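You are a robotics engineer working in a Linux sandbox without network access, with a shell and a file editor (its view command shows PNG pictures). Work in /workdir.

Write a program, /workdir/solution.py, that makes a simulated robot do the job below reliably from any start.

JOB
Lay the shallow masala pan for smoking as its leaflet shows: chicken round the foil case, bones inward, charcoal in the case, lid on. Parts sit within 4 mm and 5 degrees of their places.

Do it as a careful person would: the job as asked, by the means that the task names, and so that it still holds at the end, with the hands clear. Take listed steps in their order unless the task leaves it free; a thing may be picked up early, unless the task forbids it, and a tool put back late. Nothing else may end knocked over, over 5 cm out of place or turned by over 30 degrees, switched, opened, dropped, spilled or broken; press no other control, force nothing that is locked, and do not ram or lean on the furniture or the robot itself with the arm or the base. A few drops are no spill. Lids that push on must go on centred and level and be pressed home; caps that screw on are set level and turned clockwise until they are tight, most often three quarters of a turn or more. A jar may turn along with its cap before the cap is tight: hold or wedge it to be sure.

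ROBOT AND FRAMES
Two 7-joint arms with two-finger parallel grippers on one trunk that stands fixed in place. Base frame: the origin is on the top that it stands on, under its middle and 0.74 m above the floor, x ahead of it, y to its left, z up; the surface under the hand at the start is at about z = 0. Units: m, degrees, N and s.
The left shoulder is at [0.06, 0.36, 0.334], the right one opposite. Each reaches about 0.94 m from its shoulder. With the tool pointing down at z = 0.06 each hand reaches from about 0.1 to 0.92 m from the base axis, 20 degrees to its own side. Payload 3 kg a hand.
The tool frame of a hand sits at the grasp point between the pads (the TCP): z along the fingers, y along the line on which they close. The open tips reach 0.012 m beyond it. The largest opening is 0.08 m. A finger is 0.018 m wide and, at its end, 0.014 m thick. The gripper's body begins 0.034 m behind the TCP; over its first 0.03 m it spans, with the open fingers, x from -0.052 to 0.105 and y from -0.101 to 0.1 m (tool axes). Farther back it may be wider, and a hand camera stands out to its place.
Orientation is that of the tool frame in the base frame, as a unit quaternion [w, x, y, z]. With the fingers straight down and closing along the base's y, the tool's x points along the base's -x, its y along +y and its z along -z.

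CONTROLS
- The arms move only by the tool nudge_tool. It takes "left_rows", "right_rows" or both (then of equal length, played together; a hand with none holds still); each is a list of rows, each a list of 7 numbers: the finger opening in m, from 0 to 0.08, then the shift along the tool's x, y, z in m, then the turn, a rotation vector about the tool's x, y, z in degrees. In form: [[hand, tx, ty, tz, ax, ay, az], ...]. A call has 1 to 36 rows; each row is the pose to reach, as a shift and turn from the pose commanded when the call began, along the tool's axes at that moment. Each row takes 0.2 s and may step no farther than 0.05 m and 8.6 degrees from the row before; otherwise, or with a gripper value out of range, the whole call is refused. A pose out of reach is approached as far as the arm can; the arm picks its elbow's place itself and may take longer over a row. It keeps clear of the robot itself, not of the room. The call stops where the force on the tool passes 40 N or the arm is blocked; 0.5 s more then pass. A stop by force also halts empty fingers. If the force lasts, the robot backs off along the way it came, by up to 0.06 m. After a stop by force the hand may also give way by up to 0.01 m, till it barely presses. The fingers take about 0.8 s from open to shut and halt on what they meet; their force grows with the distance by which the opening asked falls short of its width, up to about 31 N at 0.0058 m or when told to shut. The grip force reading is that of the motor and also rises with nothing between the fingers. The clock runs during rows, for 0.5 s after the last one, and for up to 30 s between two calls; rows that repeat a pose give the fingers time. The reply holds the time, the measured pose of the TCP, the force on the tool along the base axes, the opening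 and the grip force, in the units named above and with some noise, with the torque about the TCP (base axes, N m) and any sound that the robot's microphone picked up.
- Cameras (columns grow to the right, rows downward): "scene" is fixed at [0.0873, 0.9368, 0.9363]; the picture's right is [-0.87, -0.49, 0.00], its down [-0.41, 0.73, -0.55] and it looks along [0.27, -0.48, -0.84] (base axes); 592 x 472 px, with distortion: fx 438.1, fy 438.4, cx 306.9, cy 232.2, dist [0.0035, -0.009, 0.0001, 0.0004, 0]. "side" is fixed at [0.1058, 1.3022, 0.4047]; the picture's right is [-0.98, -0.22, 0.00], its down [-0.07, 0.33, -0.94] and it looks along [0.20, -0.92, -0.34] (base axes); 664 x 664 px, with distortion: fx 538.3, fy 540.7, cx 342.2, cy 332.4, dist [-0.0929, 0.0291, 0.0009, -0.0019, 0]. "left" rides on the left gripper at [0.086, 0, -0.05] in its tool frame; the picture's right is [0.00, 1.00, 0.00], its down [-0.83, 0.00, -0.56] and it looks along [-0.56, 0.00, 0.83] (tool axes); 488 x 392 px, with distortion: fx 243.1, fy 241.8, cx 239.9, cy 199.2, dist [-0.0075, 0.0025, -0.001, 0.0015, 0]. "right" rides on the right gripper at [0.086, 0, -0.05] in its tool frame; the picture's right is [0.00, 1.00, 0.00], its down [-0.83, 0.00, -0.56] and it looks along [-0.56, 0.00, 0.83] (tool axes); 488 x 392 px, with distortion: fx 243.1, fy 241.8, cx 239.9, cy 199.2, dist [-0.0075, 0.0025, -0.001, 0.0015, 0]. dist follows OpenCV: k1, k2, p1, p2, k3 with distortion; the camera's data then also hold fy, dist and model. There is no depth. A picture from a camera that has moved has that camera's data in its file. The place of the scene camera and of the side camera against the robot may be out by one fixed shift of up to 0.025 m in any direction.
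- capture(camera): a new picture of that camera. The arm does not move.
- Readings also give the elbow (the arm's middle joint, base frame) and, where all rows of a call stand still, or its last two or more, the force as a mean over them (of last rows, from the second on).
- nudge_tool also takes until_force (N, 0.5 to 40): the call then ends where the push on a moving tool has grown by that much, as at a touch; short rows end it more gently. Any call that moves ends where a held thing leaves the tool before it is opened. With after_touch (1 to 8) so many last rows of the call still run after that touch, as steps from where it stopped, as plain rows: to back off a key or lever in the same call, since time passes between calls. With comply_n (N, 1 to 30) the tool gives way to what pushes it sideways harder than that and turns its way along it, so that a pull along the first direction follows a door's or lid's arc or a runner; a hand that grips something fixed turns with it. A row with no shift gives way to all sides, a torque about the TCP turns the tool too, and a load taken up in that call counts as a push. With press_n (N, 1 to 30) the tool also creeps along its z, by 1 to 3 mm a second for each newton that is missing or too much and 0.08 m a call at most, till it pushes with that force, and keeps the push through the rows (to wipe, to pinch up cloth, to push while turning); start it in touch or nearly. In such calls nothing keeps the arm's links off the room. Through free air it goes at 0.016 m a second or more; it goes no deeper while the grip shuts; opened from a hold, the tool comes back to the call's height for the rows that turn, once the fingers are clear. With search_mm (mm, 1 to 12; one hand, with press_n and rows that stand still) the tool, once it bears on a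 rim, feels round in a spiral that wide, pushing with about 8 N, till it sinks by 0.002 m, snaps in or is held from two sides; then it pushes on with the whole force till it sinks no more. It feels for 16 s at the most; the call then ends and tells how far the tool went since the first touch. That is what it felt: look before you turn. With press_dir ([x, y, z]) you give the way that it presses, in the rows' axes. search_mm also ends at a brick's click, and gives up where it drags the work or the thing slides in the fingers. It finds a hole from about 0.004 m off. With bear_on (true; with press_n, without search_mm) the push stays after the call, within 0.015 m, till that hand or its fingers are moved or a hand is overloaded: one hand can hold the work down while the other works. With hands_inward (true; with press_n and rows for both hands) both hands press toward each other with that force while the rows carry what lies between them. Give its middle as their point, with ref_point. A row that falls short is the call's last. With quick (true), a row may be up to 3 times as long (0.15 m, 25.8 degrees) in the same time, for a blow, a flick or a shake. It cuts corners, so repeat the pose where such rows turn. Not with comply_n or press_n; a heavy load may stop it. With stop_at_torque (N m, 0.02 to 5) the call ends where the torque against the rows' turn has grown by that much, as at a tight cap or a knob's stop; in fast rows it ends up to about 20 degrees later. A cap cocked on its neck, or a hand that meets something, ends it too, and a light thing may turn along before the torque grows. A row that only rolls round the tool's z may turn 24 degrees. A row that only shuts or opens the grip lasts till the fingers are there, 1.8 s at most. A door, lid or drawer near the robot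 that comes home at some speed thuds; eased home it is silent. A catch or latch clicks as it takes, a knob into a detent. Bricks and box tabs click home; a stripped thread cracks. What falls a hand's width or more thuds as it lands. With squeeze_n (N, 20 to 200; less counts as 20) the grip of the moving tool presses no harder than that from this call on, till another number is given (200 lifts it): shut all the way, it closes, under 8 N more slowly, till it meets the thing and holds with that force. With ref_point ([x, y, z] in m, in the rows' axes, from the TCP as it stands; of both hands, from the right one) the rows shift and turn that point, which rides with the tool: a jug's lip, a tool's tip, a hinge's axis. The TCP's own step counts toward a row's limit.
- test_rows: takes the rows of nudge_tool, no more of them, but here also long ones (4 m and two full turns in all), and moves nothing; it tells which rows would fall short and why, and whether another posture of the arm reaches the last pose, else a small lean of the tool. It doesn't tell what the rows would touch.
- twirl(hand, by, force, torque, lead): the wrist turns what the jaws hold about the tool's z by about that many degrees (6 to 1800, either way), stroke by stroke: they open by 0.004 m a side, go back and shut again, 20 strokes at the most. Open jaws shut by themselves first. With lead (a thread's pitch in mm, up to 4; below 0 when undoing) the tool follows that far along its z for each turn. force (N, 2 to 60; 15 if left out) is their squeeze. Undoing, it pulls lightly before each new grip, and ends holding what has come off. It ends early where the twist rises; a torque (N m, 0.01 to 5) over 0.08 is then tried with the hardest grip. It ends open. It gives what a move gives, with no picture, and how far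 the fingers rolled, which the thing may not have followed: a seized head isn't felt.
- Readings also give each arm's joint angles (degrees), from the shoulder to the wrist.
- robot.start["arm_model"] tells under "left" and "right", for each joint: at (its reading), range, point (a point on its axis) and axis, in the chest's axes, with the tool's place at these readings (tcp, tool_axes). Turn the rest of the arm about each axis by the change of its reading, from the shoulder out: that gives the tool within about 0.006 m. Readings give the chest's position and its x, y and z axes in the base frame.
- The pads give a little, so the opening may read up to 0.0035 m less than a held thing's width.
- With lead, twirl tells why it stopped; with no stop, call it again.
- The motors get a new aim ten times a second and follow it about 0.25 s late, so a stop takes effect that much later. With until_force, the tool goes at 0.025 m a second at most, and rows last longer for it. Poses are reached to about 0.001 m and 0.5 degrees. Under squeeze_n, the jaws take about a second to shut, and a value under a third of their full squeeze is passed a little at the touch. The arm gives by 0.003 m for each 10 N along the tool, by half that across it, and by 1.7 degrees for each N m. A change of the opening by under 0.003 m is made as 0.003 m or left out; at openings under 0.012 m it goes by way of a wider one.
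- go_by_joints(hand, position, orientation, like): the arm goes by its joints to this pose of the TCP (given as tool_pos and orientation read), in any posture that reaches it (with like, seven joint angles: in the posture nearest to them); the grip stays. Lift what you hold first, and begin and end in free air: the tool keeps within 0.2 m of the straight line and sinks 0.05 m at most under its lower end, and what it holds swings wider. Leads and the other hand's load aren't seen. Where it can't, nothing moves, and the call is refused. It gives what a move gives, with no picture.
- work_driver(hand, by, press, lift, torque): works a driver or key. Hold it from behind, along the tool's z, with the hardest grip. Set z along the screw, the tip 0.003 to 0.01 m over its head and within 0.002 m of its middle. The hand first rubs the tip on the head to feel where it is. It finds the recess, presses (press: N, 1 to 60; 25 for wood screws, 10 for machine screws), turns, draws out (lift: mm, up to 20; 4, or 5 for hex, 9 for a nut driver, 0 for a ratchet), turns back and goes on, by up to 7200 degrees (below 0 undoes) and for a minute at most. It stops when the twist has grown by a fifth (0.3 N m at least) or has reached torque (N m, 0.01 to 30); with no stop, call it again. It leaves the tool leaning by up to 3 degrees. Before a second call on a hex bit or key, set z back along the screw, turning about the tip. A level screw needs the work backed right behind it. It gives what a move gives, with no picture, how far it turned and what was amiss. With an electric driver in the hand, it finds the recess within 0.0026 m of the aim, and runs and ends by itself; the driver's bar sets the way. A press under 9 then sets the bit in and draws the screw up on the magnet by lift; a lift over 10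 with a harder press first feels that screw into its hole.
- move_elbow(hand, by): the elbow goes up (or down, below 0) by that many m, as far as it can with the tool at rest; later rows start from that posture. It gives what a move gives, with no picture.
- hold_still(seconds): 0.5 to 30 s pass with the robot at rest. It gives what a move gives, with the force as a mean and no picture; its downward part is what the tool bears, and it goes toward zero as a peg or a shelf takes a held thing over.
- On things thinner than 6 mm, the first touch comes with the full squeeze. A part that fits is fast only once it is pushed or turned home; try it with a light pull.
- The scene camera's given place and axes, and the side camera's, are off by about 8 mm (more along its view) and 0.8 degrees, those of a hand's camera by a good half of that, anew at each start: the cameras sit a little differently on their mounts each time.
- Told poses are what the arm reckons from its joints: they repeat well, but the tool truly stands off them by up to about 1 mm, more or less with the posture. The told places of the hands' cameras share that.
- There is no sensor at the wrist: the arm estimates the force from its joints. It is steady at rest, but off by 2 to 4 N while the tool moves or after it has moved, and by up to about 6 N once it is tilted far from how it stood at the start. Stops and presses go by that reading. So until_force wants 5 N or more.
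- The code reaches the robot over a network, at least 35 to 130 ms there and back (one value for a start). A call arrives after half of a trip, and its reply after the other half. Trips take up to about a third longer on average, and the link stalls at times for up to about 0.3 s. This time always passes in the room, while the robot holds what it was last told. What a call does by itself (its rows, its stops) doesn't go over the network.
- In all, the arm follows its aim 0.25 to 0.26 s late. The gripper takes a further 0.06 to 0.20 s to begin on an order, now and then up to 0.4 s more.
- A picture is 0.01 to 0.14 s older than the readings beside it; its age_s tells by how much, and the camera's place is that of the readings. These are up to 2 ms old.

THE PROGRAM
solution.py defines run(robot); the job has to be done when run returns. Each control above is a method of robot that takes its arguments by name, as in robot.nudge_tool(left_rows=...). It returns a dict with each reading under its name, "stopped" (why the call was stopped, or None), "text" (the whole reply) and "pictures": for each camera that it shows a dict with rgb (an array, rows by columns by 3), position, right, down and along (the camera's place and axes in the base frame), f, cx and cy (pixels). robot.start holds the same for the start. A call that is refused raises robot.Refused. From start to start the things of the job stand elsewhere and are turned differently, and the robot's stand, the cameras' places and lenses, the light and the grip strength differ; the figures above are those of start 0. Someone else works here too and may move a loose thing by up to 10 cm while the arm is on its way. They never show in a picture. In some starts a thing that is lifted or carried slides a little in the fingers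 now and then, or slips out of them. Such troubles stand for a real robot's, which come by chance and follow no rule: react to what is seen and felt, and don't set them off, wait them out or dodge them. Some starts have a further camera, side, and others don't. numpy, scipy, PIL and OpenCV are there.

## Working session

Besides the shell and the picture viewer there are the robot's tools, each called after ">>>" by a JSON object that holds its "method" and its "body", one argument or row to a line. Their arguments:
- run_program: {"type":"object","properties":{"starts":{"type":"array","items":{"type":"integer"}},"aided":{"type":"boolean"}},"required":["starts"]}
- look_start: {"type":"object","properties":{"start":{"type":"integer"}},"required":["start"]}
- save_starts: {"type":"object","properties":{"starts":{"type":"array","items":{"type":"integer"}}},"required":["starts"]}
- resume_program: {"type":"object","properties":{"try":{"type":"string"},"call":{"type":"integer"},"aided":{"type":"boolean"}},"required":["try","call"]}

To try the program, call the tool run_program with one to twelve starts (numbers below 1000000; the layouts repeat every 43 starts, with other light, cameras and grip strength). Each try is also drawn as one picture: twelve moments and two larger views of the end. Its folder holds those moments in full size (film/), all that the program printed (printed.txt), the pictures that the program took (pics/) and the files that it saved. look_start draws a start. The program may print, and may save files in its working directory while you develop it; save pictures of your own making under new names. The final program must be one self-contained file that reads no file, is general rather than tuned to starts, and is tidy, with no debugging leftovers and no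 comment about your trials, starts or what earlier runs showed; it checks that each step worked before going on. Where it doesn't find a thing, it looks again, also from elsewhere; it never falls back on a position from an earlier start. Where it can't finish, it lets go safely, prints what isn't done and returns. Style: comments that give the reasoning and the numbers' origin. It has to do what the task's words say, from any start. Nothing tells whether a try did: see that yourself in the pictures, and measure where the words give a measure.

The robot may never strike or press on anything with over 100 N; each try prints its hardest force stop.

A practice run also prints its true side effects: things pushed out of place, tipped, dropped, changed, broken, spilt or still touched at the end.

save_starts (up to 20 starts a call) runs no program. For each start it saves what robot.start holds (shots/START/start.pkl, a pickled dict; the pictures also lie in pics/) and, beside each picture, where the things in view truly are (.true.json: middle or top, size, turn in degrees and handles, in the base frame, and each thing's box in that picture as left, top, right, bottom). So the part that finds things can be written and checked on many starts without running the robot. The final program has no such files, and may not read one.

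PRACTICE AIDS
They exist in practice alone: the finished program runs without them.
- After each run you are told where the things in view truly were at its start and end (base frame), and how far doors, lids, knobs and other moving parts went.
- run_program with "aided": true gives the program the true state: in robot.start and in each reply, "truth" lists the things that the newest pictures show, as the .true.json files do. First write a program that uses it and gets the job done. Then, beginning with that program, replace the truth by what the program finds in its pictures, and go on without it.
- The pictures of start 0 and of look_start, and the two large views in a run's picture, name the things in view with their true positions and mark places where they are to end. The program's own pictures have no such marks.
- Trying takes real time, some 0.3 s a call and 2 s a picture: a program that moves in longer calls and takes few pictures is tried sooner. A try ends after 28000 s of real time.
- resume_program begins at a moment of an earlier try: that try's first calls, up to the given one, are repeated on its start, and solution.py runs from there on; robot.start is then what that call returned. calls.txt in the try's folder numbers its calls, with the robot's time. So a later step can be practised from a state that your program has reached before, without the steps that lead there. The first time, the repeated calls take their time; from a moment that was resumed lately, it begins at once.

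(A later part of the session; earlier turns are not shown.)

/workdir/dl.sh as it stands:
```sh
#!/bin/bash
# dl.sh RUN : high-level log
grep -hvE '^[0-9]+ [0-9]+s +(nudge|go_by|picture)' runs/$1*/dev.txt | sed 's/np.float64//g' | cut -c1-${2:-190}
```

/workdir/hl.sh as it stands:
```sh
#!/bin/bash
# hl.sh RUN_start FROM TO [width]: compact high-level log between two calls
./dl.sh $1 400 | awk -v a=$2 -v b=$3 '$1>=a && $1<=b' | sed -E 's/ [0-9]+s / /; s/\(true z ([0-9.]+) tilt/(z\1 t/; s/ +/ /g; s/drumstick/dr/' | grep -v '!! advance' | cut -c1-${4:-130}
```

```bash
cd /workdir && cat src/40_things.py src/41_eyes.py
```

```text
# ---------------------------------------------------------------- the things

MASALA, TRAY_FLOOR, CASE_FLOOR = 0.008, 0.004, 0.003    # how high they lift what lies on them

HALF_TURNS = (rot_x(180), rot_y(180), rot_z(180))

Grip = namedtuple("Grip", "pose width")     # the tool in the thing's frame; the width between the pads


def resting(shape, turns):
    """The shape turned in each of these ways, with its lowest point at z = 0."""
    return [Pose([0, 0, -(shape.points @ R[2]).min()], R) for R in turns]


class Thing:
    """A loose thing, and where it was last seen."""

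    rests = [Pose()]    # the ways in which it may lie on a level surface
    usual = 1           # so many of them come about unless it is dropped
    turn = 0            # degrees between the headings to try in a search; 0 for a round thing
    spacing = 0.004     # and m between the places
    widths = ()         # between the pads, along its x, y and z
    bulk = (0, 0, 0)    # where it is thickest
    likenesses = ()     # turns after which it looks much the same from afar
    tipped = False      # whether it leans off the pose that is noted for it

    def __init__(self):
        self.pose = None

    @property
    def points(self):
        return self.pose(self.shape.points)

    @property
    def upright(self):
        return self.pose.R[2, 2] > 0.9

    @property
    def rest(self):
        """The way in which it lies now, as in rests."""
        return Pose([0, 0, self.pose.p[2] - self.points[:, 2].min()], rot_z(-self.pose.yaw) @ self.pose.R)

    def sweep(self, picture, middle, reach, rests=None):
        return sweep(self.shape, picture, middle, reach, rests or self.rests[:self.usual], self.turn, self.spacing)

    def hints(self, picture, middle):
        """Where it may be in a picture from afar: scores and poses."""
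        return self.sweep(picture, middle, 0.5)

    def looks_right(self, picture, pose):
        return True

    def ways(self, shift, degrees):
        """The ways in which it may be off where it is."""
        return sliding(shift, degrees * bool(self.turn))

    def fit(self, pictures, guess, shift, degrees):
        """The best match near a pose, and the pose for it."""
        match, pose = self.shape.fit(pictures, guess, self.ways(shift, degrees))
        # It may have been moved between the pictures, so each of them has to show it.
        return match * all(self.shape.match([picture], pose)[0] > 0.5 * match - 0.15 for picture in pictures), pose

    def grips(self):
        """The grips by which it can be laid in its place."""
        return []

    def plain_grips(self, twist):
        """Grips across each of its level axes, or so many degrees askew; the finger tips stay 5 or 10 mm up."""
        middle, bottom = self.pose(self.bulk)[:2], self.points[:, 2].min()
        return [Grip(self.pose.inv() @ Pose([*middle, bottom + z], pointing_down(heading(axis) + side + twist, lean)),
                     width + 0.018 * abs(np.sin(np.radians(twist))))        # askew, the pads meet it by their edges
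                for z, leans in ((0.0185, (0, 20, -20, 35, -35, 50, -50)), (0.0235, (45, -45))) for lean in leans
                for axis, width in zip(self.pose.R.T, self.widths) if abs(axis[2]) < 0.5 and width < 0.07
                for side in (90, -90)]

    def turning_up(self):
        """A grip for a quarter turn that brings its top up (or sideways first), and how it then rests.

        The hand leans over the end that goes up, so that it is clear of the surface before and after.
        """
        rising = self.pose.R[:, 2] if self.pose.R[2, 2] > -0.5 else self.pose.R[:, 0]
        frame = flat(*self.pose.p, heading(rising))
        length, _, height = frame.inv()(self.points).max(0)
        tool = frame @ Pose([length - 0.006, 0, height - 0.0055], pointing_down(180, 54))
        width = self.widths[np.argmax(np.abs(frame.R[:, 1] @ self.pose.R))]
        turned = rot_y(np.degrees(np.arcsin(rising[2])) - 90) @ frame.R.T @ self.pose.R
        return Grip(self.pose.inv() @ tool, width), resting(self.shape, [turned])[0]


class Pan(Thing):
    name, shape = "pan", RIM

    @property
    def points(self):
        return self.pose(np.vstack([RIM.points, circle(0.127, 0.075, 150), HANDLES.points]))

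    def holds(self, point):
        return apart(point, self.pose.p) < RIM_RADIUS

    def hides(self, point, camera):
        """The share of a point's surroundings that its wall hides from a camera."""
        sight = np.linspace(point + circle(0.025, 0, 8), camera, 100)
        inside = np.linalg.norm((sight - self.pose.p)[..., :2], axis=2) < RIM_RADIUS + 0.003
        crossing = (inside != inside[0]) & (sight[..., 2] < RIM_HEIGHT)
        return np.mean(crossing.any(0) & (inside[0] == self.holds(point)))


class Tray(Thing):
    name, shape, turn, spacing = "tray", TRAY, 6, 0.012

    def holds(self, point):
        return (np.abs(self.pose.inv()(point)[:2]) < TRAY.points[:, :2].max(0)).all()


class Lid(Thing):
    name, shape, play = "lid", LID, 0.014

    @property
    def points(self):
        return self.pose(np.vstack([LID.points, circle(0.07, 0.03, 60)]))      # with the glass dome

    def looks_right(self, picture, pose):
        # The pan's rim may pass for its ring; but the knob matches from 0.85 up, and what lies in the pan far less.
        return KNOB.fit([picture], pose, sliding(0.005))[0] > 0.7

    def ways(self, shift, degrees):
        # Off the top it may also hang askew, or sit up on the pan's rim.
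        return np.diag([shift] * 3 + [0.05] * 3)[:5] if self.pose.p[2] > 0.01 else sliding(shift)

    def grips(self):
        # By the knob. Near the arm's own column, the hand has to lean away from it.
        return [Grip(Pose([0, 0, 0.05], pointing_down(yaw, lean)), 0.037) for lean in (25, 0) for yaw in HEADINGS]


class Case(Thing):
    name, shape, play = "foil case", CASE, 0.012

    @property
    def points(self):
        return self.pose(np.vstack([circle(0.032, 0.028, 60), circle(0.02, 0.003, 40)]))

    def grips(self):
        # High on its flared wall; among the chicken, only the finger tips reach down to its rim.
        return [Grip(Pose([0, 0, z], pointing_down(yaw, lean)), 0.062)
                for z, lean in ((0.024, 0), (0.026, 20), (0.026, -20), (0.026, 35), (0.026, 45), (0.032, 0))
                for yaw in HEADINGS]


class Chicken(Thing):
    turn = 15

    def hints(self, picture, middle):
        return []


class Drumstick(Chicken):
    name, shape, play = "drumstick", DRUMSTICK, 0.008
    rests = [Pose([0, 0, 0.0155])]
    widths, bulk = (0.078, 0.033, 0.031), (0.016, 0, 0)

    def grips(self):
        # Upright, the gripper's body would meet the pan's rim, so the hand leans toward the pan's
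        # middle and clears the rim by 5 mm. The pads lie on the one straight stretch of the meat and
        # reach below its widest line, 1.5 mm short of the floor; elsewhere the wet taper squeezes out.
        return [Grip(Pose([x, 0, 0.001], pointing_down(0, lean)), 0.029) for x, lean in ((-0.003, 42), (-0.004, 35))]


class Chunk(Chicken):
    name, shape, play = "chunk", CHUNK, 0.006
    rests = resting(CHUNK, [np.eye(3), rot_x(180), rot_x(90), rot_x(-90), rot_y(90), rot_y(-90)])
    widths, likenesses = (0.047, 0.037, 0.031), HALF_TURNS

    def grips(self):
        # As for a drumstick; it lies farther out, so it is held nearer to its inner end.
        # The high grip is for where its neighbours leave the fingers no room.
        return [Grip(Pose([x, 0, z], pointing_down(0, lean)), 0.037)
                for x, z, lean in ((-0.008, 0.005, 42), (-0.010, 0.005, 35), (-0.008, 0.011, 42))]


class Charcoal(Thing):
    name, shape, play, turn = "charcoal", CHARCOAL, 0.009, 15
    # Its foot is uneven: it stands either plumb or tipped by 7 degrees toward TIPS.
    TIPS = np.array([0.75, -0.66, 0.0])
    rests = resting(CHARCOAL, [rot_x(92), np.eye(3), rot_x(-90), rot_y(90), rot_y(-90), rot_x(180)])
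    usual = 2
    widths, likenesses = (0.0265, 0.023, 0.034), HALF_TURNS

    def hints(self, picture, middle):
        return dark_spots(picture, middle + [0, 0, 0.015], 0.5)

    def looks_right(self, picture, pose):
        brightness = picture.rgb.max(2)
        return np.median(picture.at(brightness, pose(0.6 * CHARCOAL.points))) < 0.6 * np.median(brightness)

    def fit(self, pictures, guess, shift, degrees):
        """Also tells whether it is tipped; the pose is always the plumb one."""
        if not self.upright:
            return super().fit(pictures, guess, shift, degrees)
        fits = []
        for lean in (-2, 0, 7):
            rock = Pose([0, 0, -0.017], rot_vec(np.radians(lean) * np.cross([0, 0, 1], self.TIPS))) @ Pose([0, 0, 0.017])
            match, pose = super().fit(pictures, guess @ rock, shift, degrees)
            fits.append((match, pose @ rock.inv()))
        # The ratio of these two matches is under 0.86 when it is plumb and over 0.96 when it is tipped.
        self.tipped = fits[2][0] > 0.92 * fits[0][0]
        return fits[2 if self.tipped else 1]

    def grips(self):
        # By its top 4 mm: lower down, the finger tips would drag the case along by its rim. Over
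        # the middle of the pan, the arm has room only if the hand leans away from it.
        return [Grip(Pose([0.002, 0, z], pointing_down(180, lean)), 0.023) for z, lean in ((0.025, 14), (0.0257, 22))]


def around(degrees, radius, rest):
    return flat(0, 0, MASALA, degrees) @ Pose([radius, 0, 0]) @ rest


# The leaflet's steps, with the places in its drawing from above (the pan's handles lie along x).
STEPS = ([(Case, Pose([0, 0, MASALA]))]
         + [(Drumstick, around(degrees, 0.0757, Drumstick.rests[0])) for degrees in (10, 130, 250, 50, 170, 290)]
         + [(Chunk, around(degrees, 0.084, Chunk.rests[0])) for degrees in (90, 210, 330)]
         + [(Charcoal, Pose([0, 0, MASALA + CASE_FLOOR]) @ Charcoal.rests[1])])
LID_SEAT = Pose([0, 0, 0.067])


# ---------------------------------------------------------------- looking

HEADINGS = (180, 135, 225, 90, 270, 45, 315, 0)     # of the hand's camera; toward the robot is easiest
OVERVIEWS = ((0.40, 0.30, 0.62), (0.38, 0.70, 0.55), (0.38, -0.10, 0.55))      # places of the camera
FAR = 0.33              # from here a picture shows 0.2 all round, twice as far as a thing may be moved
# The least match of a thing where it is expected, and where it is not. Chicken on masala
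# matches from 0.55 up and bare masala below 0.4; all else stands out more.
SEEN, FOUND = 0.5, 0.8


def easiest(choices, cost, enough=40):
    """The first choice that costs little enough, else the cheapest, and its cost; None if all are impossible."""
    best, least = None, np.inf
    for choice in choices:
        price = cost(choice)
        if price < least:
            best, least = choice, price
        if least < enough:
            break
    return best, least


def viewing(camera, yaw, elevation):
    """The tool pose that has the camera at a place, looking down so steeply away from the heading yaw."""
    axes = pointing_down(yaw, elevation - 56)       # the camera looks in toward the fingers by 34 degrees
    return Pose(camera - axes @ CAMERA_AT, axes)


class Scene:
    """The things of the job, found and followed with the camera on the working hand."""

    def __init__(self, robot, arm):
        self.robot, self.arm = robot, arm
        self.mount = Pose()
        self.pan, self.tray, self.lid, self.case, self.charcoal = Pan(), Tray(), Lid(), Case(), Charcoal()
        self.chicken = [Drumstick() for _ in range(6)] + [Chunk() for _ in range(3)]
        self.things = [self.pan, self.tray, self.lid, self.case, self.charcoal, *self.chicken]

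    # -- what lies where

    def others(self, thing):
        return [other for other in self.things if other is not thing and other.pose is not None]

    def base(self, thing, point):
        """The pan or the tray, if a thing at this point lies on it."""
        for base in (self.pan, self.tray):
            if base.pose is not None and thing not in (self.pan, self.tray, self.lid) and base.holds(point):
                return base
        return None

    def ground(self, thing, point):
        """The point under this one on which a thing would lie."""
        z = {self.pan: MASALA, self.tray: TRAY_FLOOR, None: 0.0}[self.base(thing, point)]
        if thing is self.lid and self.pan.holds(point):
            z = LID_SEAT.p[2]
        elif self.case in self.others(thing) and apart(point, self.case.pose.p) < 0.025:
            z += CASE_FLOOR
        return np.array([point[0], point[1], z])

    def put(self, thing, pose):
        """Note a thing's pose; what lies on the pan or the tray goes along with it."""
        for other in [other for other in self.others(thing) if self.base(other, other.pose.p) is thing]:
            other.pose = pose @ thing.pose.inv() @ other.pose
        thing.pose = pose

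    def is_free(self, thing, pose, picture):
        """Whether a likeness of the thing is neither a drawing on a leaflet nor (a part of) another thing."""
        small = thing not in (self.pan, self.tray, self.lid)
        if self.arm.room.hides(pose.p, picture.pose.p) or (small and self.pan.hides(pose.p, picture.pose.p) > 0.6):
            return False
        for other in self.others(thing):
            if small:
                taken = {self.pan: 0, self.tray: 0, self.lid: 0.125,
                         self.case: 0.03 * (thing is not self.charcoal)}.get(other, 0.03)
            else:
                taken = 0.2 * (thing is not self.lid and other in (self.pan, self.tray, self.lid))
            if apart(pose.p, other.pose.p) < taken:
                return False
        return True

    # -- pictures

    def picture(self):
        data = self.robot.capture(camera=self.arm.side)["pictures"][self.arm.side]
        return Picture(data, self.mount, hand_in_view(self.arm.pose, self.arm.width), (self.arm.pose, self.arm.joints))

    def look_at(self, point, distance, elevation=80, headings=HEADINGS):
        """A picture of a point from the first of these sides that has a clear view and is easy to reach."""
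        def cost(view):
            return self.arm.effort([view]) + (400 * self.pan.hides(point, view(CAMERA_AT)) if self.pan.pose else 0)
        for slope in elevation + np.array([0, -12, 20, -24, 35]):
            view, _ = easiest([viewing(point + rot_z(yaw) @ rot_y(-slope) @ [distance, 0, 0], yaw, slope)
                               for yaw in headings], cost, 80)
            if view:
                self.arm.travel([view])
                return self.picture()
        raise Setback("there is no view of %s" % np.round(point, 2))

    def look_into_pan(self):
        """Two pictures from as near as shows the whole rim."""
        return [self.look_at(self.pan.pose.p + [0, 0, 0.025], 0.24, 78, headings)
                for headings in ((180, 150, 210), (90, 270, 60, 300))]

    def overviews(self):
        pictures = []
        for camera in OVERVIEWS:
            self.arm.travel([viewing(camera, 180, 78)])
            pictures.append(self.picture())
        return pictures

    # -- finding

    def calibrate(self):
        """Find the pan and calibrate the camera on its rim; returns the pictures from high above."""
        for _ in range(3):      # the pan may be moved between the pictures
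            overviews = self.overviews()
            self.find(self.pan, overviews)
            with suppress(Setback):
                pictures = [self.look_at(self.pan.pose.p + rot_z(yaw) @ [-0.03, 0, RIM_HEIGHT], 0.25, 63,
                                         (yaw, yaw + 25, yaw - 25)) for yaw in (180, 90, 270)]
                self.mount, middle = mount_and_middle(pictures + overviews[:1], self.pan.pose.p)
                for picture in pictures + overviews:
                    picture.pose = picture.told @ self.mount
                self.pan.pose = HANDLES.fit(pictures, flat(*middle, 0, self.pan.pose.yaw), sliding(0, 6))[1]
                return overviews
        raise Failed("the camera can't be calibrated on the pan")

    def survey(self):
        """Find the leaflets and all the things."""
        overviews = self.calibrate()
        self.arm.room.leaflets = leaflets(overviews)
        for thing in (self.lid, self.case, self.charcoal):
            self.find(thing, overviews)
        picture = self.find(self.tray, overviews)
        self.spot(self.chicken, picture, self.tray.pose.p)
        for piece in self.chicken:
            if piece.pose is None:
                self.find(piece)

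    def spot(self, things, picture, middle):
        """Give these things the best matches round a point that no other thing has."""
        kinds = {type(thing): thing for thing in things}.values()
        for _, pose, kind in best_first((match, pose, kind) for kind in kinds
                                        for match, pose in kind.sweep(picture, self.ground(kind, middle), 0.2)
                                        if match > FOUND):
            thing = next((thing for thing in things if type(thing) is type(kind) and thing.pose is None), None)
            if thing and self.is_free(thing, pose, picture) and thing.looks_right(picture, pose):
                thing.pose = pose

    def places_to_look(self, thing, last, overviews):
        """Where it was; then where it seems to be from high above; then everywhere."""
        if last is not None:
            yield last.p
        hints = best_first((score, pose) for picture in overviews or self.overviews()
                           for score, pose in thing.hints(picture, picture.pose.p * [0.9, 1, 0])
                           if self.is_free(thing, pose, picture))
        yield from [pose.p for _, pose in hints[:4]]
        if self.tray.pose and self.pan.pose:
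            yield from [self.tray.pose.p, self.pan.pose.p, *self.pan.pose(circle(0.16, 0, 4))]
        yield from [np.array([x, y, 0]) for y in (0.3, 0.55, 0.05, 0.8, -0.2) for x in (0.52, 0.25)]

    def find(self, thing, overviews=None):
        """Look for a thing till it is found; returns the picture that shows it."""
        last = thing.pose
        if last is not None and self.base(thing, last.p):
            self.find(self.base(thing, last.p))      # that may be what was moved
            last = thing.pose
        for point in self.places_to_look(thing, last, overviews):
            try:
                # Chicken hardly shows on masala: in the pan it takes a nearer look, and a fainter match counts.
                ground = self.ground(thing, point)
                faint = thing in self.chicken and self.pan.holds(ground)
                picture = self.look_at(ground, 0.25 if faint else FAR)
                likely = [pose for match, pose in thing.sweep(picture, ground, 0.2)
                          if match > (0.4 if faint and self.pan.holds(pose.p) else SEEN)
                          and self.is_free(thing, pose, picture) and thing.looks_right(picture, pose)]
                for pose in likely[:3]:
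                    if self.confirm(thing, pose, picture):
                        return picture
            except Setback:
                continue
        raise Failed("the %s is nowhere to be seen" % thing.name)

    def confirm(self, thing, pose, far):
        """Look from nearer and from the side: only the thing itself matches in both pictures."""
        ground = self.ground(thing, pose.p)
        if thing in (self.pan, self.tray, self.lid):
            pictures = [far] if apart(far.pose.p, ground) < 0.09 else [self.look_at(ground, FAR)]
            ways = sliding(0.02, 4 * (thing is self.tray), 0.02 * (thing is self.pan))
            match, pose = thing.shape.fit(pictures, pose, ways)
            if thing is self.pan:
                pose = flat(*pose.p, thing.pose.yaw if thing.pose else 0)
                pose = HANDLES.fit(pictures, pose, sliding(0, 88), 5)[1].at_height(0)
            elif thing is self.tray:
                # It looks the same turned about: take the heading nearest to the former one.
                pose = min((pose, pose @ flat(0, 0, 0, 180)), key=lambda pose: pose.gap(thing.pose or Pose())[1])
        else:
            near = self.look_at(ground + [0, 0, 0.015], 0.22, 80 if self.pan.holds(ground) else 58)
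            fits = []
            for i, rest in enumerate(thing.rests):
                for _, pose in thing.sweep(near, ground, 0.016, [rest])[:1]:
                    match, pose = thing.shape.fit([near, far], pose, sliding(0.003, 5 * bool(thing.turn)))
                    fits.append((match * (1 if i < thing.usual else 0.88), pose))
            match, pose = best_first(fits + [(0, pose)])[0]
        found = match > (SEEN if thing in self.chicken and self.pan.holds(ground) else FOUND)
        if found:
            self.put(thing, pose)
        return found

    def see(self, thing, pictures, shift, degrees):
        """Refine a thing's pose; it must be about where it is thought to be."""
        match, pose = thing.fit(pictures, thing.pose, shift, degrees)
        if match < SEEN:
            raise Setback("it is not where it was")
        sight = pictures[-1].pose.p - pose.p
        along = rot_z(heading(sight))[:, 0]
        if sight[2] < 1.2 * along @ sight:
            # Seen only from low down, a millimetre of error in height would pass for two along the view.
            pose = pose.shifted(along * (along @ (thing.pose.p - pose.p)))
        elif np.linalg.norm(sight) < 0.16:
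            # The camera is calibrated at 0.25; at the fingers' distance, things show 1 mm too near to it.
            pose = pose.shifted(-0.001 * along)
        thing.pose = pose

    def verify(self, thing, pictures):
        """Right side up and from near by, a thing matches at least 8 percent better than its likenesses."""
        if thing.upright and thing.likenesses:
            fits = [thing.shape.fit(pictures, thing.pose @ Pose(R=turn), sliding(0.004, 10))
                    for turn in (np.eye(3), *thing.likenesses)]
            match, pose = best_first(fits)[0]
            if match > 1.08 * fits[0][0]:
                thing.pose = pose
                raise Misjudged("it lies the other way round")

    def check(self, base, picture, allowed=0.004):
        """Whether the pan or the tray still stands where it did; if not, it is looked for."""
        near, wide = [base.shape.fit([picture], base.pose, sliding(shift)) for shift in (0.0015, 0.008)]
        match, pose = near if near[0] > 0.85 * wide[0] else wide        # a rim has a second edge
        if match > FOUND and apart(pose.p, base.pose.p) < allowed:
            # One picture errs by half a millimetre, so it is weighed against the earlier ones.
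            self.put(base, base.pose.shifted(0.4 * (pose.p - base.pose.p)))
            return True
        self.find(base)
        return False

    def see_held_lid(self, picture, expected):
        """The lid's pose in the fingers. It may have slid along the pads and swung about its knob."""
        x, y, z = self.arm.pose.R.T
        swing = np.radians(25) * y
        slides = np.array([[*0.008 * x, 0, 0, 0], [*0.008 * z, 0, 0, 0],
                           [*np.cross(swing, expected.p - self.arm.pose.p), *swing]])
        self.lid.pose = expected
        match, self.lid.pose = best_first(LID.fit([picture], pose, self.lid.ways(0.004, 0))
                                          for pose in (expected, LID.fit([picture], expected, slides)[1]))[0]
        if match < FOUND:
            raise Setback("it is not where it was in the fingers")

    def has_shifted(self, before):
        """Whether the pan's handles or the chicken have moved since these pictures; the glass lid hides neither."""
        after = []
        for picture in before:
            self.arm.revisit(*picture.stance)
            after.append(self.picture())
        moves, kept = [], []
        for shape, pose in [(HANDLES, self.pan.pose)] + [(piece.shape, piece.pose) for piece in self.chicken]:
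            pose = shape.fit(before, pose, sliding(0.004, 4))[1]
            match, now = shape.fit(after, pose, sliding(0.008, 8))
            moves.append(np.linalg.norm(now(shape.points) - pose(shape.points), axis=1).mean())
            kept.append(shape.fit(after, pose, sliding(0.001, 1))[0] / max(match, 0.1))
        # Through the glass one piece may fit some mm off, but hardly better than where it was.
        return moves[0] > 0.002 or np.median(moves) > 0.0015 or min(kept) < 0.55
```

```bash
cd /workdir && cat src/42_cook.py
```

```text
# ---------------------------------------------------------------- the job

PARKED = Pose([0.20, -0.70, 0.42], pointing_down(90))       # the right hand, out of the left arm's way
HOVER, LOW = 0.10, 0.04     # heights over a grip: clear of all loose things, and for a last look
TOUCH = 7                   # N; the force reading itself wanders by 4
SQUEEZE = 20                # N, the gentlest grip there is


class Cook:
    """Lays the pan with the left hand, which reaches all the things."""

    def __init__(self, robot):
        self.room = Room(robot)
        self.arm = self.room.arms["left"]
        self.scene = Scene(robot, self.arm)
        self.held = None        # the thing in the hand
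        self.hold = None        # its pose in the tool frame
        self.source = None      # and the stroke by which it was taken
        self.laid = {}          # the things in the pan and their places, in the order of laying
        self.blocked = []       # tool poses on the way to which the hand was held up
        self.disturbed = False  # whether a mishap may have shifted the things in the pan

    # -- choosing grips and ways

    def opening(self, thing, grip, pose):
        """7 mm to spare at each side, or between laid pieces as much of that as there is room for."""
        for play in (0.014, 0.011):
            if self.hand_gap(thing, pose @ grip.pose, grip.width + play) > 0.004:
                return min(grip.width + play, 0.08)
        return grip.width + thing.play

    def strokes(self, tool):
        """Ways down to a tool pose. By a wall, the pan's or the room's, they start where the arm has more room."""
        inward = (self.scene.pan.pose.p - tool.p) * [1, 1, 0]
        if 0.05 < np.linalg.norm(inward) < RIM_RADIUS:
            inward /= np.linalg.norm(inward)
        elif tool.p[0] > WALL_X - 0.1:
            inward = np.array([-1.0, 0, 0])
        else:
            return [[tool.shifted([0, 0, HOVER]), tool.shifted([0, 0, LOW]), tool]]
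        return [[tool.shifted(shift * inward + [0, 0, HOVER]), tool.shifted(0.002 * inward + [0, 0, LOW]), tool]
                for shift in (0.005, 0.05)]

    def stroke(self, tool):
        strokes = self.strokes(tool)
        return len(strokes) > 1 and easiest(strokes, self.arm.effort)[0] or strokes[0]

    def gap(self, thing, centres, radii):
        """The least gap to the other things of balls that come straight down to these centres."""
        points = np.vstack([other.points for other in self.scene.others(thing)])
        points = points[cdist(points[:, :2], centres[:1, :2])[:, 0] < 0.3]
        above = np.maximum(centres[:, 2:] - points[:, 2], 0)
        return (np.hypot(cdist(centres[:, :2], points[:, :2]), above) - radii[:, None]).min(initial=1.0)

    def hand_gap(self, thing, tool, opening):
        """The fingers count as 3 mm thinner: unlike the rest of the hand, they may brush what they pass."""
        balls = hand_balls(opening)
        return self.gap(thing, tool(balls[:, :3]), balls[:, 3] - 0.003 * (balls[:, 2] > -0.03))

    def failures(self, tool):
        """How often the hand was held up on its way to about this pose."""
        return sum(distance < 0.01 and angle < 6 for distance, angle in map(tool.gap, self.blocked))

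    def cost(self, thing, grip, pose):
        """How awkward it is to come down to a grip on a thing in this pose; infinite if it can't be done."""
        tool = pose @ grip.pose
        gap = self.hand_gap(thing, tool, grip.width + thing.play)
        if gap < 0:
            return np.inf
        return (4e6 * max(0, 0.006 - gap) ** 2 + 200 * self.failures(tool)
                + min(self.arm.effort(stroke, NO_LOAD) for stroke in self.strokes(tool)))

    # -- taking and setting down

    def go(self, *poses, **how):
        if not self.arm.move(*poses, **how):
            self.blocked.append(poses[-1])
            raise Setback("the hand was held up")

    def travel(self, stroke, onward=()):
        try:
            self.arm.travel([*stroke, *onward])
        except Setback:
            self.blocked.append(stroke[-1])
            raise

    def lower(self, tool):
        """Feel the way down to a pose; returns how far above it the tool has ended.

        The arm may lag by 2 mm to a side; a short last move in the same direction cuts that to 0.5.
        """
        self.arm.move(tool.shifted([0, 0, 0.008]), step=0.005, until_force=TOUCH + 2)
        if self.arm.pose.p[2] < tool.p[2] + 0.01:
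            self.arm.move(tool, step=0.003, until_force=TOUCH)
        return self.arm.pose.p[2] - tool.p[2]

    def approach(self, thing, grip, onward=()):
        """Come down toward a grip, looking twice on the way; returns the stroke as the thing then lies."""
        arm, scene = self.arm, self.scene
        stroke = self.stroke(thing.pose @ grip.pose)
        hover, low, _ = [thing.pose.inv() @ pose for pose in stroke]
        arm.set_grip(self.opening(thing, grip, thing.pose))
        self.travel(stroke, onward)
        pictures = [scene.picture()]
        scene.see(thing, pictures, 0.008, 10)
        self.go(thing.pose @ low)
        pictures.append(scene.picture())
        scene.see(thing, pictures, 0.004, 6)
        scene.verify(thing, pictures)
        return thing.pose @ hover, thing.pose @ low, thing.pose @ grip.pose

    def reach(self, low, tool):
        """Bring the open fingers down round a thing."""
        self.go(low)
        if self.lower(tool) > 0.0025:
            self.blocked.append(tool)
            raise Setback("the hand was held up")

    def take(self, thing, grip, stroke):
        """Go on down, grip the thing and lift it."""
        arm, (hover, low, tool) = self.arm, stroke
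        self.reach(low, tool)
        arm.set_grip(0, squeeze_n=200 if thing is self.scene.lid else SQUEEZE)
        if abs(arm.width - grip.width) > 0.006:
            raise Setback("the fingers closed to %.3f m, not %.3f" % (arm.width, grip.width))
        # The fingers centre it between them; any miss along the pads stays.
        self.source = stroke
        self.held, self.hold = thing, (grip.pose @ Pose(tool.inv()(arm.pose.p) * [1, 0, 1])).inv()
        points = thinned(self.hold(thing.shape.points), 0.4 * thing.shape.size)
        arm.load, arm.held_width = np.c_[points, np.full(len(points), 0.003)], arm.width
        arm.rise(low, hover)

    def way_down(self, place):
        """Bring the held thing over its place, as the pan now stands; returns the stroke and the picture."""
        pan = self.scene.pan
        # Half of its rim, seen past the hand, now and then puts a pan that was just found 3 mm off.
        for allowed in (0.0025, 0.004, 0.005):
            stroke, before = self.stroke(pan.pose @ place @ self.hold.inv()), pan.pose
            self.travel(stroke)
            picture = self.scene.picture()
            if self.scene.check(pan, picture, allowed):
                return [pan.pose @ before.inv() @ pose for pose in stroke], picture
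        raise Setback("the pan doesn't show where it should")

    def way_to_seat(self, place):
        """As way_down, for the lid. Its skirt has 1.5 mm of play, so it is seen in one picture with the rim."""
        arm, lid, pan = self.arm, self.scene.lid, self.scene.pan
        for _ in range(3):
            _, picture = self.way_down(place)
            expected = arm.pose @ self.hold
            self.scene.see_held_lid(picture, expected)
            self.hold = arm.pose.inv() @ lid.pose
            distance, angle = lid.pose.gap(expected)
            if distance < 0.005 and angle < 3:
                rim = RIM.fit([picture], pan.pose, sliding(0.0015))[1]
                # Let go just above its seat, it drops in; a skirt that rubs under the stiff arm jerks the pan.
                return self.stroke((rim @ place @ self.hold.inv()).shifted([0, 0, 0.002]))
        raise Setback("it keeps sliding in the fingers")

    def set_down(self, stroke):
        """Lower the held thing along a stroke, let go, and see where it has come to lie."""
        arm, scene, thing, (hover, low, tool) = self.arm, self.scene, self.held, stroke
        in_pan = scene.pan.holds(tool.p)
        if not arm.move(low, step=0.02):
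            self.blocked.append(tool)
            arm.rise(hover)
            raise Setback("the hand was held up")
        early = self.lower(tool) > 0.005        # it has slid down in the fingers, or rests on something
        self.disturbed |= early and in_pan
        thing.pose, self.held, arm.load = tool @ self.hold, None, NO_LOAD
        arm.set_grip(arm.width + (thing.play if in_pan else 0.012))
        if thing is scene.charcoal and in_pan and not early:
            self.right_charcoal(tool)
        self.withdraw(thing, stroke)

    def withdraw(self, thing, stroke):
        """Rise from a thing, looking twice on the way."""
        self.go(stroke[1], step=0.01)
        near = self.scene.picture()
        self.arm.rise(stroke[0])
        self.scene.see(thing, [self.scene.picture(), near], 0.005, 8)

    def right_charcoal(self, tool):
        """With the open fingers round its top: rock it back past plumb and ease it onto its level foot.

        The finger moves with the arm, since jaws that open would let it swing over again.
        """
        charcoal = self.scene.charcoal
        tips = charcoal.pose.R @ charcoal.TIPS
        touch = tool.shifted((self.arm.opening - charcoal.widths[1]) / 2 * charcoal.pose.R[:, 1] + [0, 0, 0.0005])
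        for lead, step in ((0.004, 0.002), (-0.0025, 0.001), (0.004, 0.001)):      # tipped, its top is 4 mm over
            self.go(touch.shifted(lead * tips), step=step)

    def let_go(self):
        """Lower what is held till it is borne, open the fingers and rise clear of the things."""
        arm = self.arm
        # Unless it is nearly down, it goes back to where it came from.
        with suppress(Setback):
            if len(arm.load) and arm.pose(arm.load[:, :3])[:, 2].min() > 0.085:
                arm.travel(self.source)
                arm.move(self.source[1], step=0.01, until_force=TOUCH + 2)
        if len(arm.load):
            lowest = arm.pose(arm.load[:, :3])[:, 2].min()
            arm.load = NO_LOAD
            arm.move(arm.pose.shifted([0, 0, -lowest]), step=0.004, until_force=TOUCH)
        if self.held:
            self.held.pose, self.held = arm.pose @ self.hold, None      # where to look for it first
        if arm.opening == 0:
            arm.set_grip(arm.width + 0.009)
        if arm.pose.p[2] < 0.13:
            with suppress(Setback):
                arm.rise(arm.pose.at_height(0.13), step=0.015)

    # -- laying

    def by_way_of_tray(self, thing, grips, rest, place):
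        """Move a thing to a free spot on the tray where it rests so and can be taken on toward its place."""
        tray = self.scene.tray
        self.scene.check(tray, self.scene.look_at(tray.pose.p, FAR))
        priced = [(self.cost(thing, grip, thing.pose), grip) for grip in grips]
        grips = [grip for price, grip in sorted(priced, key=lambda pair: max(pair[0], 60)) if np.isfinite(price)]
        spots = [flat(x, y, TRAY_FLOOR, yaw) @ rest for yaw in (0, 45, -45, 90, -90, 135, -135, 180)
                 for y in (0.06, 0, -0.06) for x in (0, 0.09, -0.09)]
        points = thinned(thing.shape.points, 0.008)

        def cost(choice):
            grip, pose = choice[0], tray.pose @ choice[1]
            if self.gap(thing, pose(points), np.full(len(points), 0.004)) < 0.004:
                return np.inf
            price = self.cost(thing, grip, pose)
            return price + self.choose(thing, place, pose)[1] if np.isfinite(price) else price
        choice, _ = easiest([(grip, spot) for grip in grips[:3] for spot in spots], cost, 60)
        if choice is None:
            raise Setback("there is no way to take hold of it")
        self.take(thing, choice[0], self.approach(thing, choice[0]))
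        stroke = self.stroke(tray.pose @ choice[1] @ self.hold.inv())
        self.travel(stroke)
        self.set_down(stroke)

    def arrival(self, thing, grip, place):
        """How a thing held so is best set in its place (a round one may be turned), and the cost."""
        pan = self.scene.pan
        places = [place @ flat(0, 0, 0, yaw) for yaw in range(0, 360, 360 if thing.turn else 45)]
        if pan.holds(thing.pose.p) and not thing.turn:      # the charcoal may be in it
            places = [Pose(place.p, pan.pose.R.T @ thing.pose.R)]
        return easiest(places, lambda place: self.cost(thing, grip, pan.pose @ place), 20)

    def grips(self, thing):
        """The grips for a thing's next move: into its place, or onto its foot first."""
        # Each degree that a piece lies askew in the pan takes 1 mm of the hand's room, unless the hand stays straight.
        twists = (0, 2, -2, 4, -4, 7, -7) if thing.turn and self.scene.pan.holds(thing.pose.p) else (0,)
        return [Grip(Pose(grip.pose.p, rot_z(twist) @ grip.pose.R), grip.width)
                for twist in twists for grip in (thing.grips() if thing.upright else [thing.turning_up()[0]])]

    def choose(self, thing, place, pose=None):
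        """The best of these grips, and the cost."""
        there = copy(thing)
        there.pose = pose or thing.pose

        def cost(grip):
            price = self.cost(thing, grip, there.pose)
            return price + self.arrival(thing, grip, place)[1] if there.upright and np.isfinite(price) else price
        return easiest(self.grips(there), cost, 60)

    def handholds(self, thing):
        """Plain grips on a thing. Where the hand has no room, it grips askew, which turns the thing its way."""
        def cost(grips):
            return min((self.cost(thing, grip, thing.pose) for grip in grips), default=np.inf)
        return easiest([thing.plain_grips(twist) for twist in (0, 20, -20, 40, -40)], cost, 400)[0] or []

    def obstacle(self, thing):
        """The last laid of a thing's neighbours, if they keep the fingers from it."""
        near = [other for other in self.laid if other is not self.scene.case and apart(other.pose.p, thing.pose.p) < 0.1]

        def has_room(grip):
            tool = thing.pose @ grip.pose
            return self.hand_gap(thing, tool, grip.width + thing.play) > 0 and not self.failures(tool)
        return near[-1] if near and not any(map(has_room, self.grips(thing))) else None

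    def advance(self, thing, place, share, stubborn):
        """One move toward a thing's place: straight there, or to the tray to get a better hold of it."""
        grip, _ = self.choose(thing, place)
        base = self.scene.base(thing, thing.pose.p)
        # To turn a thing up, the hand lies nearly level; off the tray it might meet what belongs to others.
        unfit = grip is None or (base is None and not thing.upright)
        awkward = unfit or (stubborn if base is self.scene.pan else self.cost(thing, grip, thing.pose) > 150)
        handholds = self.handholds(thing) if awkward else []
        if unfit or handholds:
            self.by_way_of_tray(thing, handholds, thing.rest, place)
        elif not thing.upright:
            self.by_way_of_tray(thing, [grip], thing.turning_up()[1], place)
        else:
            stroke = self.approach(thing, grip)
            if self.sits(thing, place, share):      # it only looked amiss from farther off
                self.arm.rise(stroke[0])
            elif thing.tipped:
                self.reach(*[pose.shifted(0.003 * thing.pose.R @ thing.TIPS) for pose in stroke[1:]])
                self.right_charcoal(stroke[2])
                self.withdraw(thing, stroke)
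            else:
                self.take(thing, grip, stroke)
                self.set_down(self.way_down(self.arrival(thing, grip, place)[0])[0])

    def move_lid(self, place):
        """Carry the lid level, in straight lines that keep it off the arm's column, and set it down."""
        arm, lid, pan = self.arm, self.scene.lid, self.scene.pan

        def carry(choice):
            grip, place = choice
            start, end = lid.pose @ grip.pose, pan.pose @ place @ grip.pose
            via = start.toward(end, 2)[0].at_height(max(start.p[2], end.p[2]) + HOVER)
            out = (via.p - arm.shoulder) * [1, 1, 0]
            via = via.shifted(out * max(0, 0.33 / np.linalg.norm(out) - 1))
            return [start.shifted([0, 0, HOVER]), via, end.shifted([0, 0, HOVER]), end]

        def cost(choice):
            price = self.cost(lid, choice[0], lid.pose)
            return price + arm.effort([lid.pose.shifted([0, 0, HOVER]) @ choice[0].pose, lid.pose @ choice[0].pose,
                                       *carry(choice)]) if np.isfinite(price) else price
        # The hand turns about as the arm swings round its column.
        goal = pan.pose @ place
        swing = heading(goal.p - arm.shoulder) - heading(lid.pose.p - arm.shoulder)
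        choice, _ = easiest([(grip, place @ flat(0, 0, 0, lid.pose.yaw + share * swing - goal.yaw))
                             for share in (1, 0.5, 0) for grip in lid.grips()], cost, 90)
        if choice is None:
            raise Setback("there is no way to carry it")
        way = carry(choice)
        self.take(lid, choice[0], self.approach(lid, choice[0], way))
        if place is LID_SEAT:
            arm.move(*way[1:-1], step=0.02)     # if it falls short, way_to_seat goes on by joints
            self.set_down(self.way_to_seat(choice[1]))
        else:
            self.go(*way[1:-1], step=0.02)
            self.set_down(self.stroke(way[-1]))

    def sits(self, thing, place, share):
        """Whether a thing was last seen within this share of the 4 mm allowed, and within 4 of the 5 degrees."""
        distance, angle = thing.pose.gap(self.scene.pan.pose @ place)
        return distance < 0.004 * share and (angle < 4 or not thing.turn) and not thing.tipped

    def lay(self, thing, place):
        """Move a thing till it is seen in its place, with room left for the error of the seeing.

        False if it is put off, because the pan has to be checked first.
        """
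        scene, stubborn = self.scene, False
        for attempt in range(12):
            share = 0.65 if attempt < 4 else 0.8
            in_pan = scene.pan.holds(thing.pose.p)
            if attempt and self.disturbed and not in_pan and thing is not scene.lid:
                return False
            moved = thing if thing is scene.lid else self.obstacle(thing) or thing
            try:
                if thing is scene.lid:
                    self.move_lid(place)
                elif moved is thing:
                    self.advance(thing, place, share, stubborn)
                else:
                    self.by_way_of_tray(moved, moved.grips(), moved.rest, self.laid.pop(moved))
            except Setback as trouble:
                # What defies its usual grip in the pan may lean on something; the next try is by a plain one.
                stubborn = in_pan and not stubborn
                self.recover(moved, trouble)
                if thing is not scene.lid:      # only a close look is good enough for the small things
                    continue
            if self.sits(thing, place, share):
                return True
        raise Failed("the %s is not in its place" % thing.name)

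    def recover(self, thing, trouble):
        print("%s: %s" % (thing.name, trouble))
        where = self.arm.pose.p
        self.let_go()
        if not isinstance(trouble, Misjudged):
            self.scene.find(thing)
        self.disturbed |= any(map(self.scene.pan.holds, (where, thing.pose.p)))

    def still_sits(self, thing, pictures):
        """Whether a laid thing is in its place: in pictures from above or, if in doubt, at a close look."""
        place, last = self.laid[thing], thing.pose
        try:
            self.scene.see(thing, pictures, 0.005, 7)
            # These pictures are good to 2 mm and 4 degrees; unless they show a change, the last close look stands.
            distance, angle = last.gap(thing.pose)
            if distance < 0.002 and angle < 4 and not thing.tipped:
                thing.pose = last
                return self.sits(thing, place, 1)
        except Setback:
            self.scene.find(thing)
        grip, _ = easiest(thing.grips(), lambda grip: self.arm.effort(self.stroke(thing.pose @ grip.pose)))
        if grip is None or not thing.upright:
            return False
        try:
            self.arm.rise(self.approach(thing, grip)[0])
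        except Setback as trouble:
            self.recover(thing, trouble)
            return False
        return self.sits(thing, place, 0.8)

    def misplaced(self):
        """The last laid thing that no longer sits, if there is one."""
        pictures = self.scene.look_into_pan()
        if not self.scene.check(self.scene.pan, pictures[0], 0.0025):
            pictures = self.scene.look_into_pan()
        thing = next((thing for thing in reversed(self.laid) if not self.still_sits(thing, pictures)), None)
        self.disturbed = thing is not None
        return thing

    def open_steps(self):
        return [(kind, place) for kind, place in STEPS if place not in self.laid.values()]

    def fill(self):
        """Lay what is missing, in the leaflet's order, till a look from above shows nothing amiss."""
        for _ in range(40):
            kind, place = next(iter(self.open_steps()), (None, None))
            # Once the charcoal stands, it is in the hand's way; so the chicken is checked before that, too.
            thing = self.misplaced() if kind in (Charcoal, None) or self.disturbed else None
            if thing:
                place = self.laid.pop(thing)
            elif kind:
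                # The one that is easiest to lay; if none can go straight there, the one farthest from the arm's column.
                thing = min((thing for thing in self.scene.things if type(thing) is kind and thing not in self.laid),
                            key=lambda thing: (self.choose(thing, place)[1], -apart(thing.pose.p, self.arm.shoulder)))
            else:
                return
            if self.lay(thing, place):
                self.laid[thing] = place
        raise Failed("the things in the pan keep shifting")

    def cover(self):
        """Put the lid on. If the chicken has shifted meanwhile, lift it off again and put that right."""
        scene, aside = self.scene, self.scene.lid.pose
        for _ in range(3):
            self.fill()
            self.room.covered = scene.pan
            before = scene.look_into_pan()
            self.lay(scene.lid, LID_SEAT)
            if not scene.has_shifted(before):
                return
            self.lay(scene.lid, scene.pan.pose.inv() @ aside)
            self.room.covered = None
        raise Failed("the chicken keeps shifting under the lid")

    def work(self):
        scene = self.scene
        self.room.arms["right"].travel([PARKED])
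        self.arm.set_grip(0.08)
        scene.survey()
        self.cover()


def run(robot):
    cook = Cook(robot)
    try:
        cook.work()
    except (Failed, robot.Refused) as trouble:
        steps = [kind.name for kind, _ in cook.open_steps()] + ["lid"]
        print("Stopped: %s. Not done: %s." % (trouble, ", ".join(steps)))
        cook.let_go()
```

```bash
cd /workdir && ./hl.sh 063_start1097 800 900 200 | head -70; cat x8.py; cat y12.py
```

```text
800 check pan True 1.86 [ 0.3 -0.2 0. ] [0.3239 0.4528 0. ] yaw -1.5 tilt 0 ERR 0.9 -0.2 yaw -0.5 (z0.0380 t 0)
804 RIGHT charcoal
811 see charcoal [1.15, 1.11, 0.99] [0.326 0.4533 0.0279] yaw -1.5 tilt 0 ERR -0.0 -0.7 yaw -0.5 (z0.0280 t 0)
811 LAID charcoal seen [ 2. 0.6 -0. ] [-0. 0. -0.] TRUE [3. 1.1 0.1] yaw 0 tilt 0
811 INSPECT
819 check pan True 1.89 [ 0.3 -0.1 0. ] [0.3241 0.4527 0. ] yaw -1.5 tilt 0 ERR 1.1 -0.3 yaw -0.5 (z0.0380 t 0)
819 see charcoal [1.18, 1.15, 0.97] [0.3264 0.4531 0.0279] yaw -1.0 tilt 0 ERR 0.4 -0.9 yaw -0.0 (z0.0280 t 0)
819 see chunk [0.72] [0.3951 0.4073 0.0241] yaw -34.4 tilt 0 ERR 1.1 -1.7 yaw -2.4 (z0.0240 t 0)
819 see chunk [1.07] [0.2503 0.412 0.0241] yaw -150.6 tilt 0 ERR 0.3 -1.0 yaw 0.4 (z0.0240 t 0)
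819 see chunk [0.55] [0.3262 0.5355 0.0241] yaw 91.3 tilt 0 ERR 1.2 0.5 yaw 2.3 (z0.0240 t 0)
819 see dr [0.87] [0.3489 0.3804 0.0235] yaw -71.4 tilt 0 ERR 0.9 -0.6 yaw 0.6 (z0.0230 t 0)
819 see dr [0.84] [0.2501 0.4676 0.0235] yaw 168.6 tilt 0 ERR 0.1 -0.4 yaw 0.6 (z0.0230 t 0)
819 see dr [0.82] [0.376 0.5087 0.0235] yaw 47.2 tilt 0 ERR 1.0 -0.3 yaw -1.8 (z0.0230 t 0)
819 see dr [0.92] [0.2965 0.3815 0.0235] yaw -111.8 tilt 0 ERR 0.5 -0.5 yaw 0.2 (z0.0230 t 0)
819 see dr [0.7] [0.279 0.5114 0.0235] yaw 127.7 tilt 0 ERR 1.0 -0.6 yaw -0.3 (z0.0230 t 0)
819 see dr [0.84] [0.3999 0.4626 0.0235] yaw 6.5 tilt 0 ERR 0.9 -0.4 yaw 0.5 (z0.0230 t 0)
819 see foil case [1.22] [0.3278 0.4507 0.008 ] yaw -1.5 tilt 0 ERR -0.2 -0.3 yaw 0.0 (z0.0230 t 0)
819 TAKE foil case [0.328 0.451 0.008] yaw 179 lean 20 width 0.062 cost 16
825 see foil case [1.19] [0.328 0.4508 0.008 ] yaw -1.5 tilt 0 ERR -0.0 -0.2 yaw 0.0 (z0.0230 t 0)
827 see foil case [1.1] [0.328 0.4508 0.008 ] yaw -1.5 tilt 0 ERR -0.0 -0.2 yaw 0.0 (z0.0230 t 0)
828 MISPLACED foil case
828 LAY foil case
828 TAKE foil case [0.328 0.451 0.008] yaw 179 lean 20 width 0.062 cost 16
832 see foil case [1.26] [0.3278 0.4511 0.008 ] yaw -1.5 tilt 0 ERR -0.2 0.1 yaw 0.0 (z0.0230 t 0)
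834 see foil case [1.1] [0.3282 0.4511 0.008 ] yaw -1.5 tilt 0 ERR 0.2 0.1 yaw 0.0 (z0.0230 t 0)
839 SET foil case [0. 0. 0.008] 0
842 check pan True 1.78 [-0. 0.1 0. ] [0.3241 0.4527 0. ] yaw -1.5 tilt 0 ERR 1.1 -0.3 yaw -0.5 (z0.0380 t 0)
844 !! DROP foil case 0.014
845 !! set_down it has slipped out of the fingers match 1.78
847 FIND foil case
847 FIND pan
850 confirm pan True [0.27, 2.2, 1.19] [0.324 0.453 0. ] yaw -1.5 tilt 0 ERR 1.0 -0.0 yaw -0.5 (z0.0380 t 0)
873 confirm foil case False [0.26, 0.78, 0.63] [ 0.3838 -0.053 0. ] yaw 0.0 tilt 0 ERR 59.8 -506.0 yaw 0.0 (z0.0230 t 0)
876 confirm foil case False [0.63, 0.69, 0.66] [ 0.4546 -0.0527 0. ] yaw 0.0 tilt 0 ERR 130.6 -505.7 yaw 0.0 (z0.0230 t 0)
879 confirm foil case False [0.66, 0.65, 0.5] [ 0.3836 -0.1304 0. ] yaw 0.0 tilt 0 ERR 59.6 -583.4 yaw 0.0 (z0.0230 t 0)
886 confirm foil case False [0.29, 0.55, 0.49] [ 0.4562 -0.1986 0. ] yaw 0.0 tilt 0 ERR 132.2 -651.6 yaw 0.0 (z0.0230 t 0)
889 confirm foil case False [0.49, 0.68, 0.53] [ 0.384 -0.1182 0. ] yaw 0.0 tilt 0 ERR 60.0 -571.2 yaw 0.0 (z0.0230 t 0)
892 confirm foil case False [0.53, 0.7, 0.56] [ 0.3837 -0.1943 0. ] yaw 0.0 tilt 0 ERR 59.7 -647.3 yaw 0.0 (z0.0230 t 0)
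900 confirm foil case False [0.26, 0.62, 0.45] [ 0.3783 -0.1176 0. ] yaw 0.0 tilt 0 ERR 54.3 -570.6 yaw 0.0 (z0.0230 t 0)

# test of the recovery: the harness opens the fingers shortly before a thing is down
DROPPED = set(); RND = np.random.default_rng()
_lower = Cook.lower
def _lower2(s, tool):
    t = s.held
    if t is not None and (id(t), s.scene.pan.holds(tool.p)) not in DROPPED and RND.random() < (0.35 if t.name == 'drumstick' else 0.6):
        DROPPED.add((id(t), s.scene.pan.holds(tool.p))); h = RND.uniform(0.012, 0.032); arm = s.arm
        arm.move(tool.shifted([0, 0, h]), step=0.005); DEV(' !! DROP', t.name, round(h, 3))
        arm.set_grip(arm.width + 0.008); arm.opening = 0
        arm.load = NO_LOAD; raise Setback("it has slipped out of the fingers")
    return _lower(s, tool)
Cook.lower = _lower2
def _rec(s, t, e): pass
_recover = Cook.recover
def _recover2(s, t, e):
    import io, contextlib
    with contextlib.redirect_stdout(io.StringIO()): _recover(s, t, e)
Cook.recover = _recover2
exec(open('final.py').read())
import pickle,glob,re,sys
from PIL import Image
def load(run):
    L=pickle.load(open(run+'/log.pkl','rb')); F=sorted(glob.glob(run+'/pics/*_left.png'))[1:]; assert len(F)==len(L),(run,len(F),len(L))
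    def pic(i):
        d=L[i][1]; w,x,y,z=d['left_orientation']; tool=Pose(d['left_tool_pos'],Rotation.from_quat([x,y,z,w]).as_matrix())
        return Picture(dict(d['pictures']['left'],rgb=np.array(Image.open(F[i]).convert('RGB'))),Pose(*d['mount']),hand_in_view(tool,d['left_grip_width']))
    return L,pic
if __name__=='__main__':
  out=[]
  for run in sorted(glob.glob('runs/05[368]*')+glob.glob('runs/061*')):
    try: L,pic=load(run)
    except Exception as e: print(run,e); continue
    t=open(run+'/dev.txt').read().split('\n'); n=0; panerr=None
    for l in t:
        m=re.search(r'picture (\d+)',l)
        if m: n=int(m[1])
        m=re.search(r'(check pan True|SURVEYED).*?ERR (\S+) (\S+)',l)
        if m: panerr=np.array(m.groups()[1:],float)
        if 'see foil case' not in l: continue
        tag=L[n-1][0]; idx=[n-1] if 'approach' in tag and 'approach' not in L[n-2][0] else [n-2,n-1]
        if tag.endswith('approach') and len(idx)==1: continue
        if 'misplaced' in tag and 'look_into' not in tag and len(idx)==2 and 'see foil' in l:
            pass
        T=[u for u in L[n-1][1]['truth'] if 'case' in u['name']]
        if not T: continue
        c=np.array(T[0]['centre']); base=c[2]-0.015
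        if base<0.004: continue
        coal=any('charcoal' in u['name'] and apart(u['centre'],c)<0.02 for u in L[n-1][1]['truth'])
        for i in idx:
            p=pic(i); s=p.pose.p-[c[0],c[1],base]
            if np.hypot(*s[:2])>0.12: continue
            r=[]
            for rad,z in ((0.032,0.028),(0.0205,0.003)):
                best=max((Shape(lines=[circle(rr,z,60)]).fit([p],flat(c[0],c[1],base),sliding(0.004))+(rr,) for rr in rad+np.array([-0.001,-0.0005,0,0.0005,0.001])),key=lambda f:f[0])
                r+=[best[0],*((best[1].p-c)[:2]*1000),best[2]*1000]
            f=CASE.fit([p],flat(c[0],c[1],base),sliding(0.004))
            out.append([*s,*r,f[0],*((f[1].p-c)[:2]*1000),*panerr,coal])
  np.save('case.npy',np.array(out,float)); print(len(out))
```

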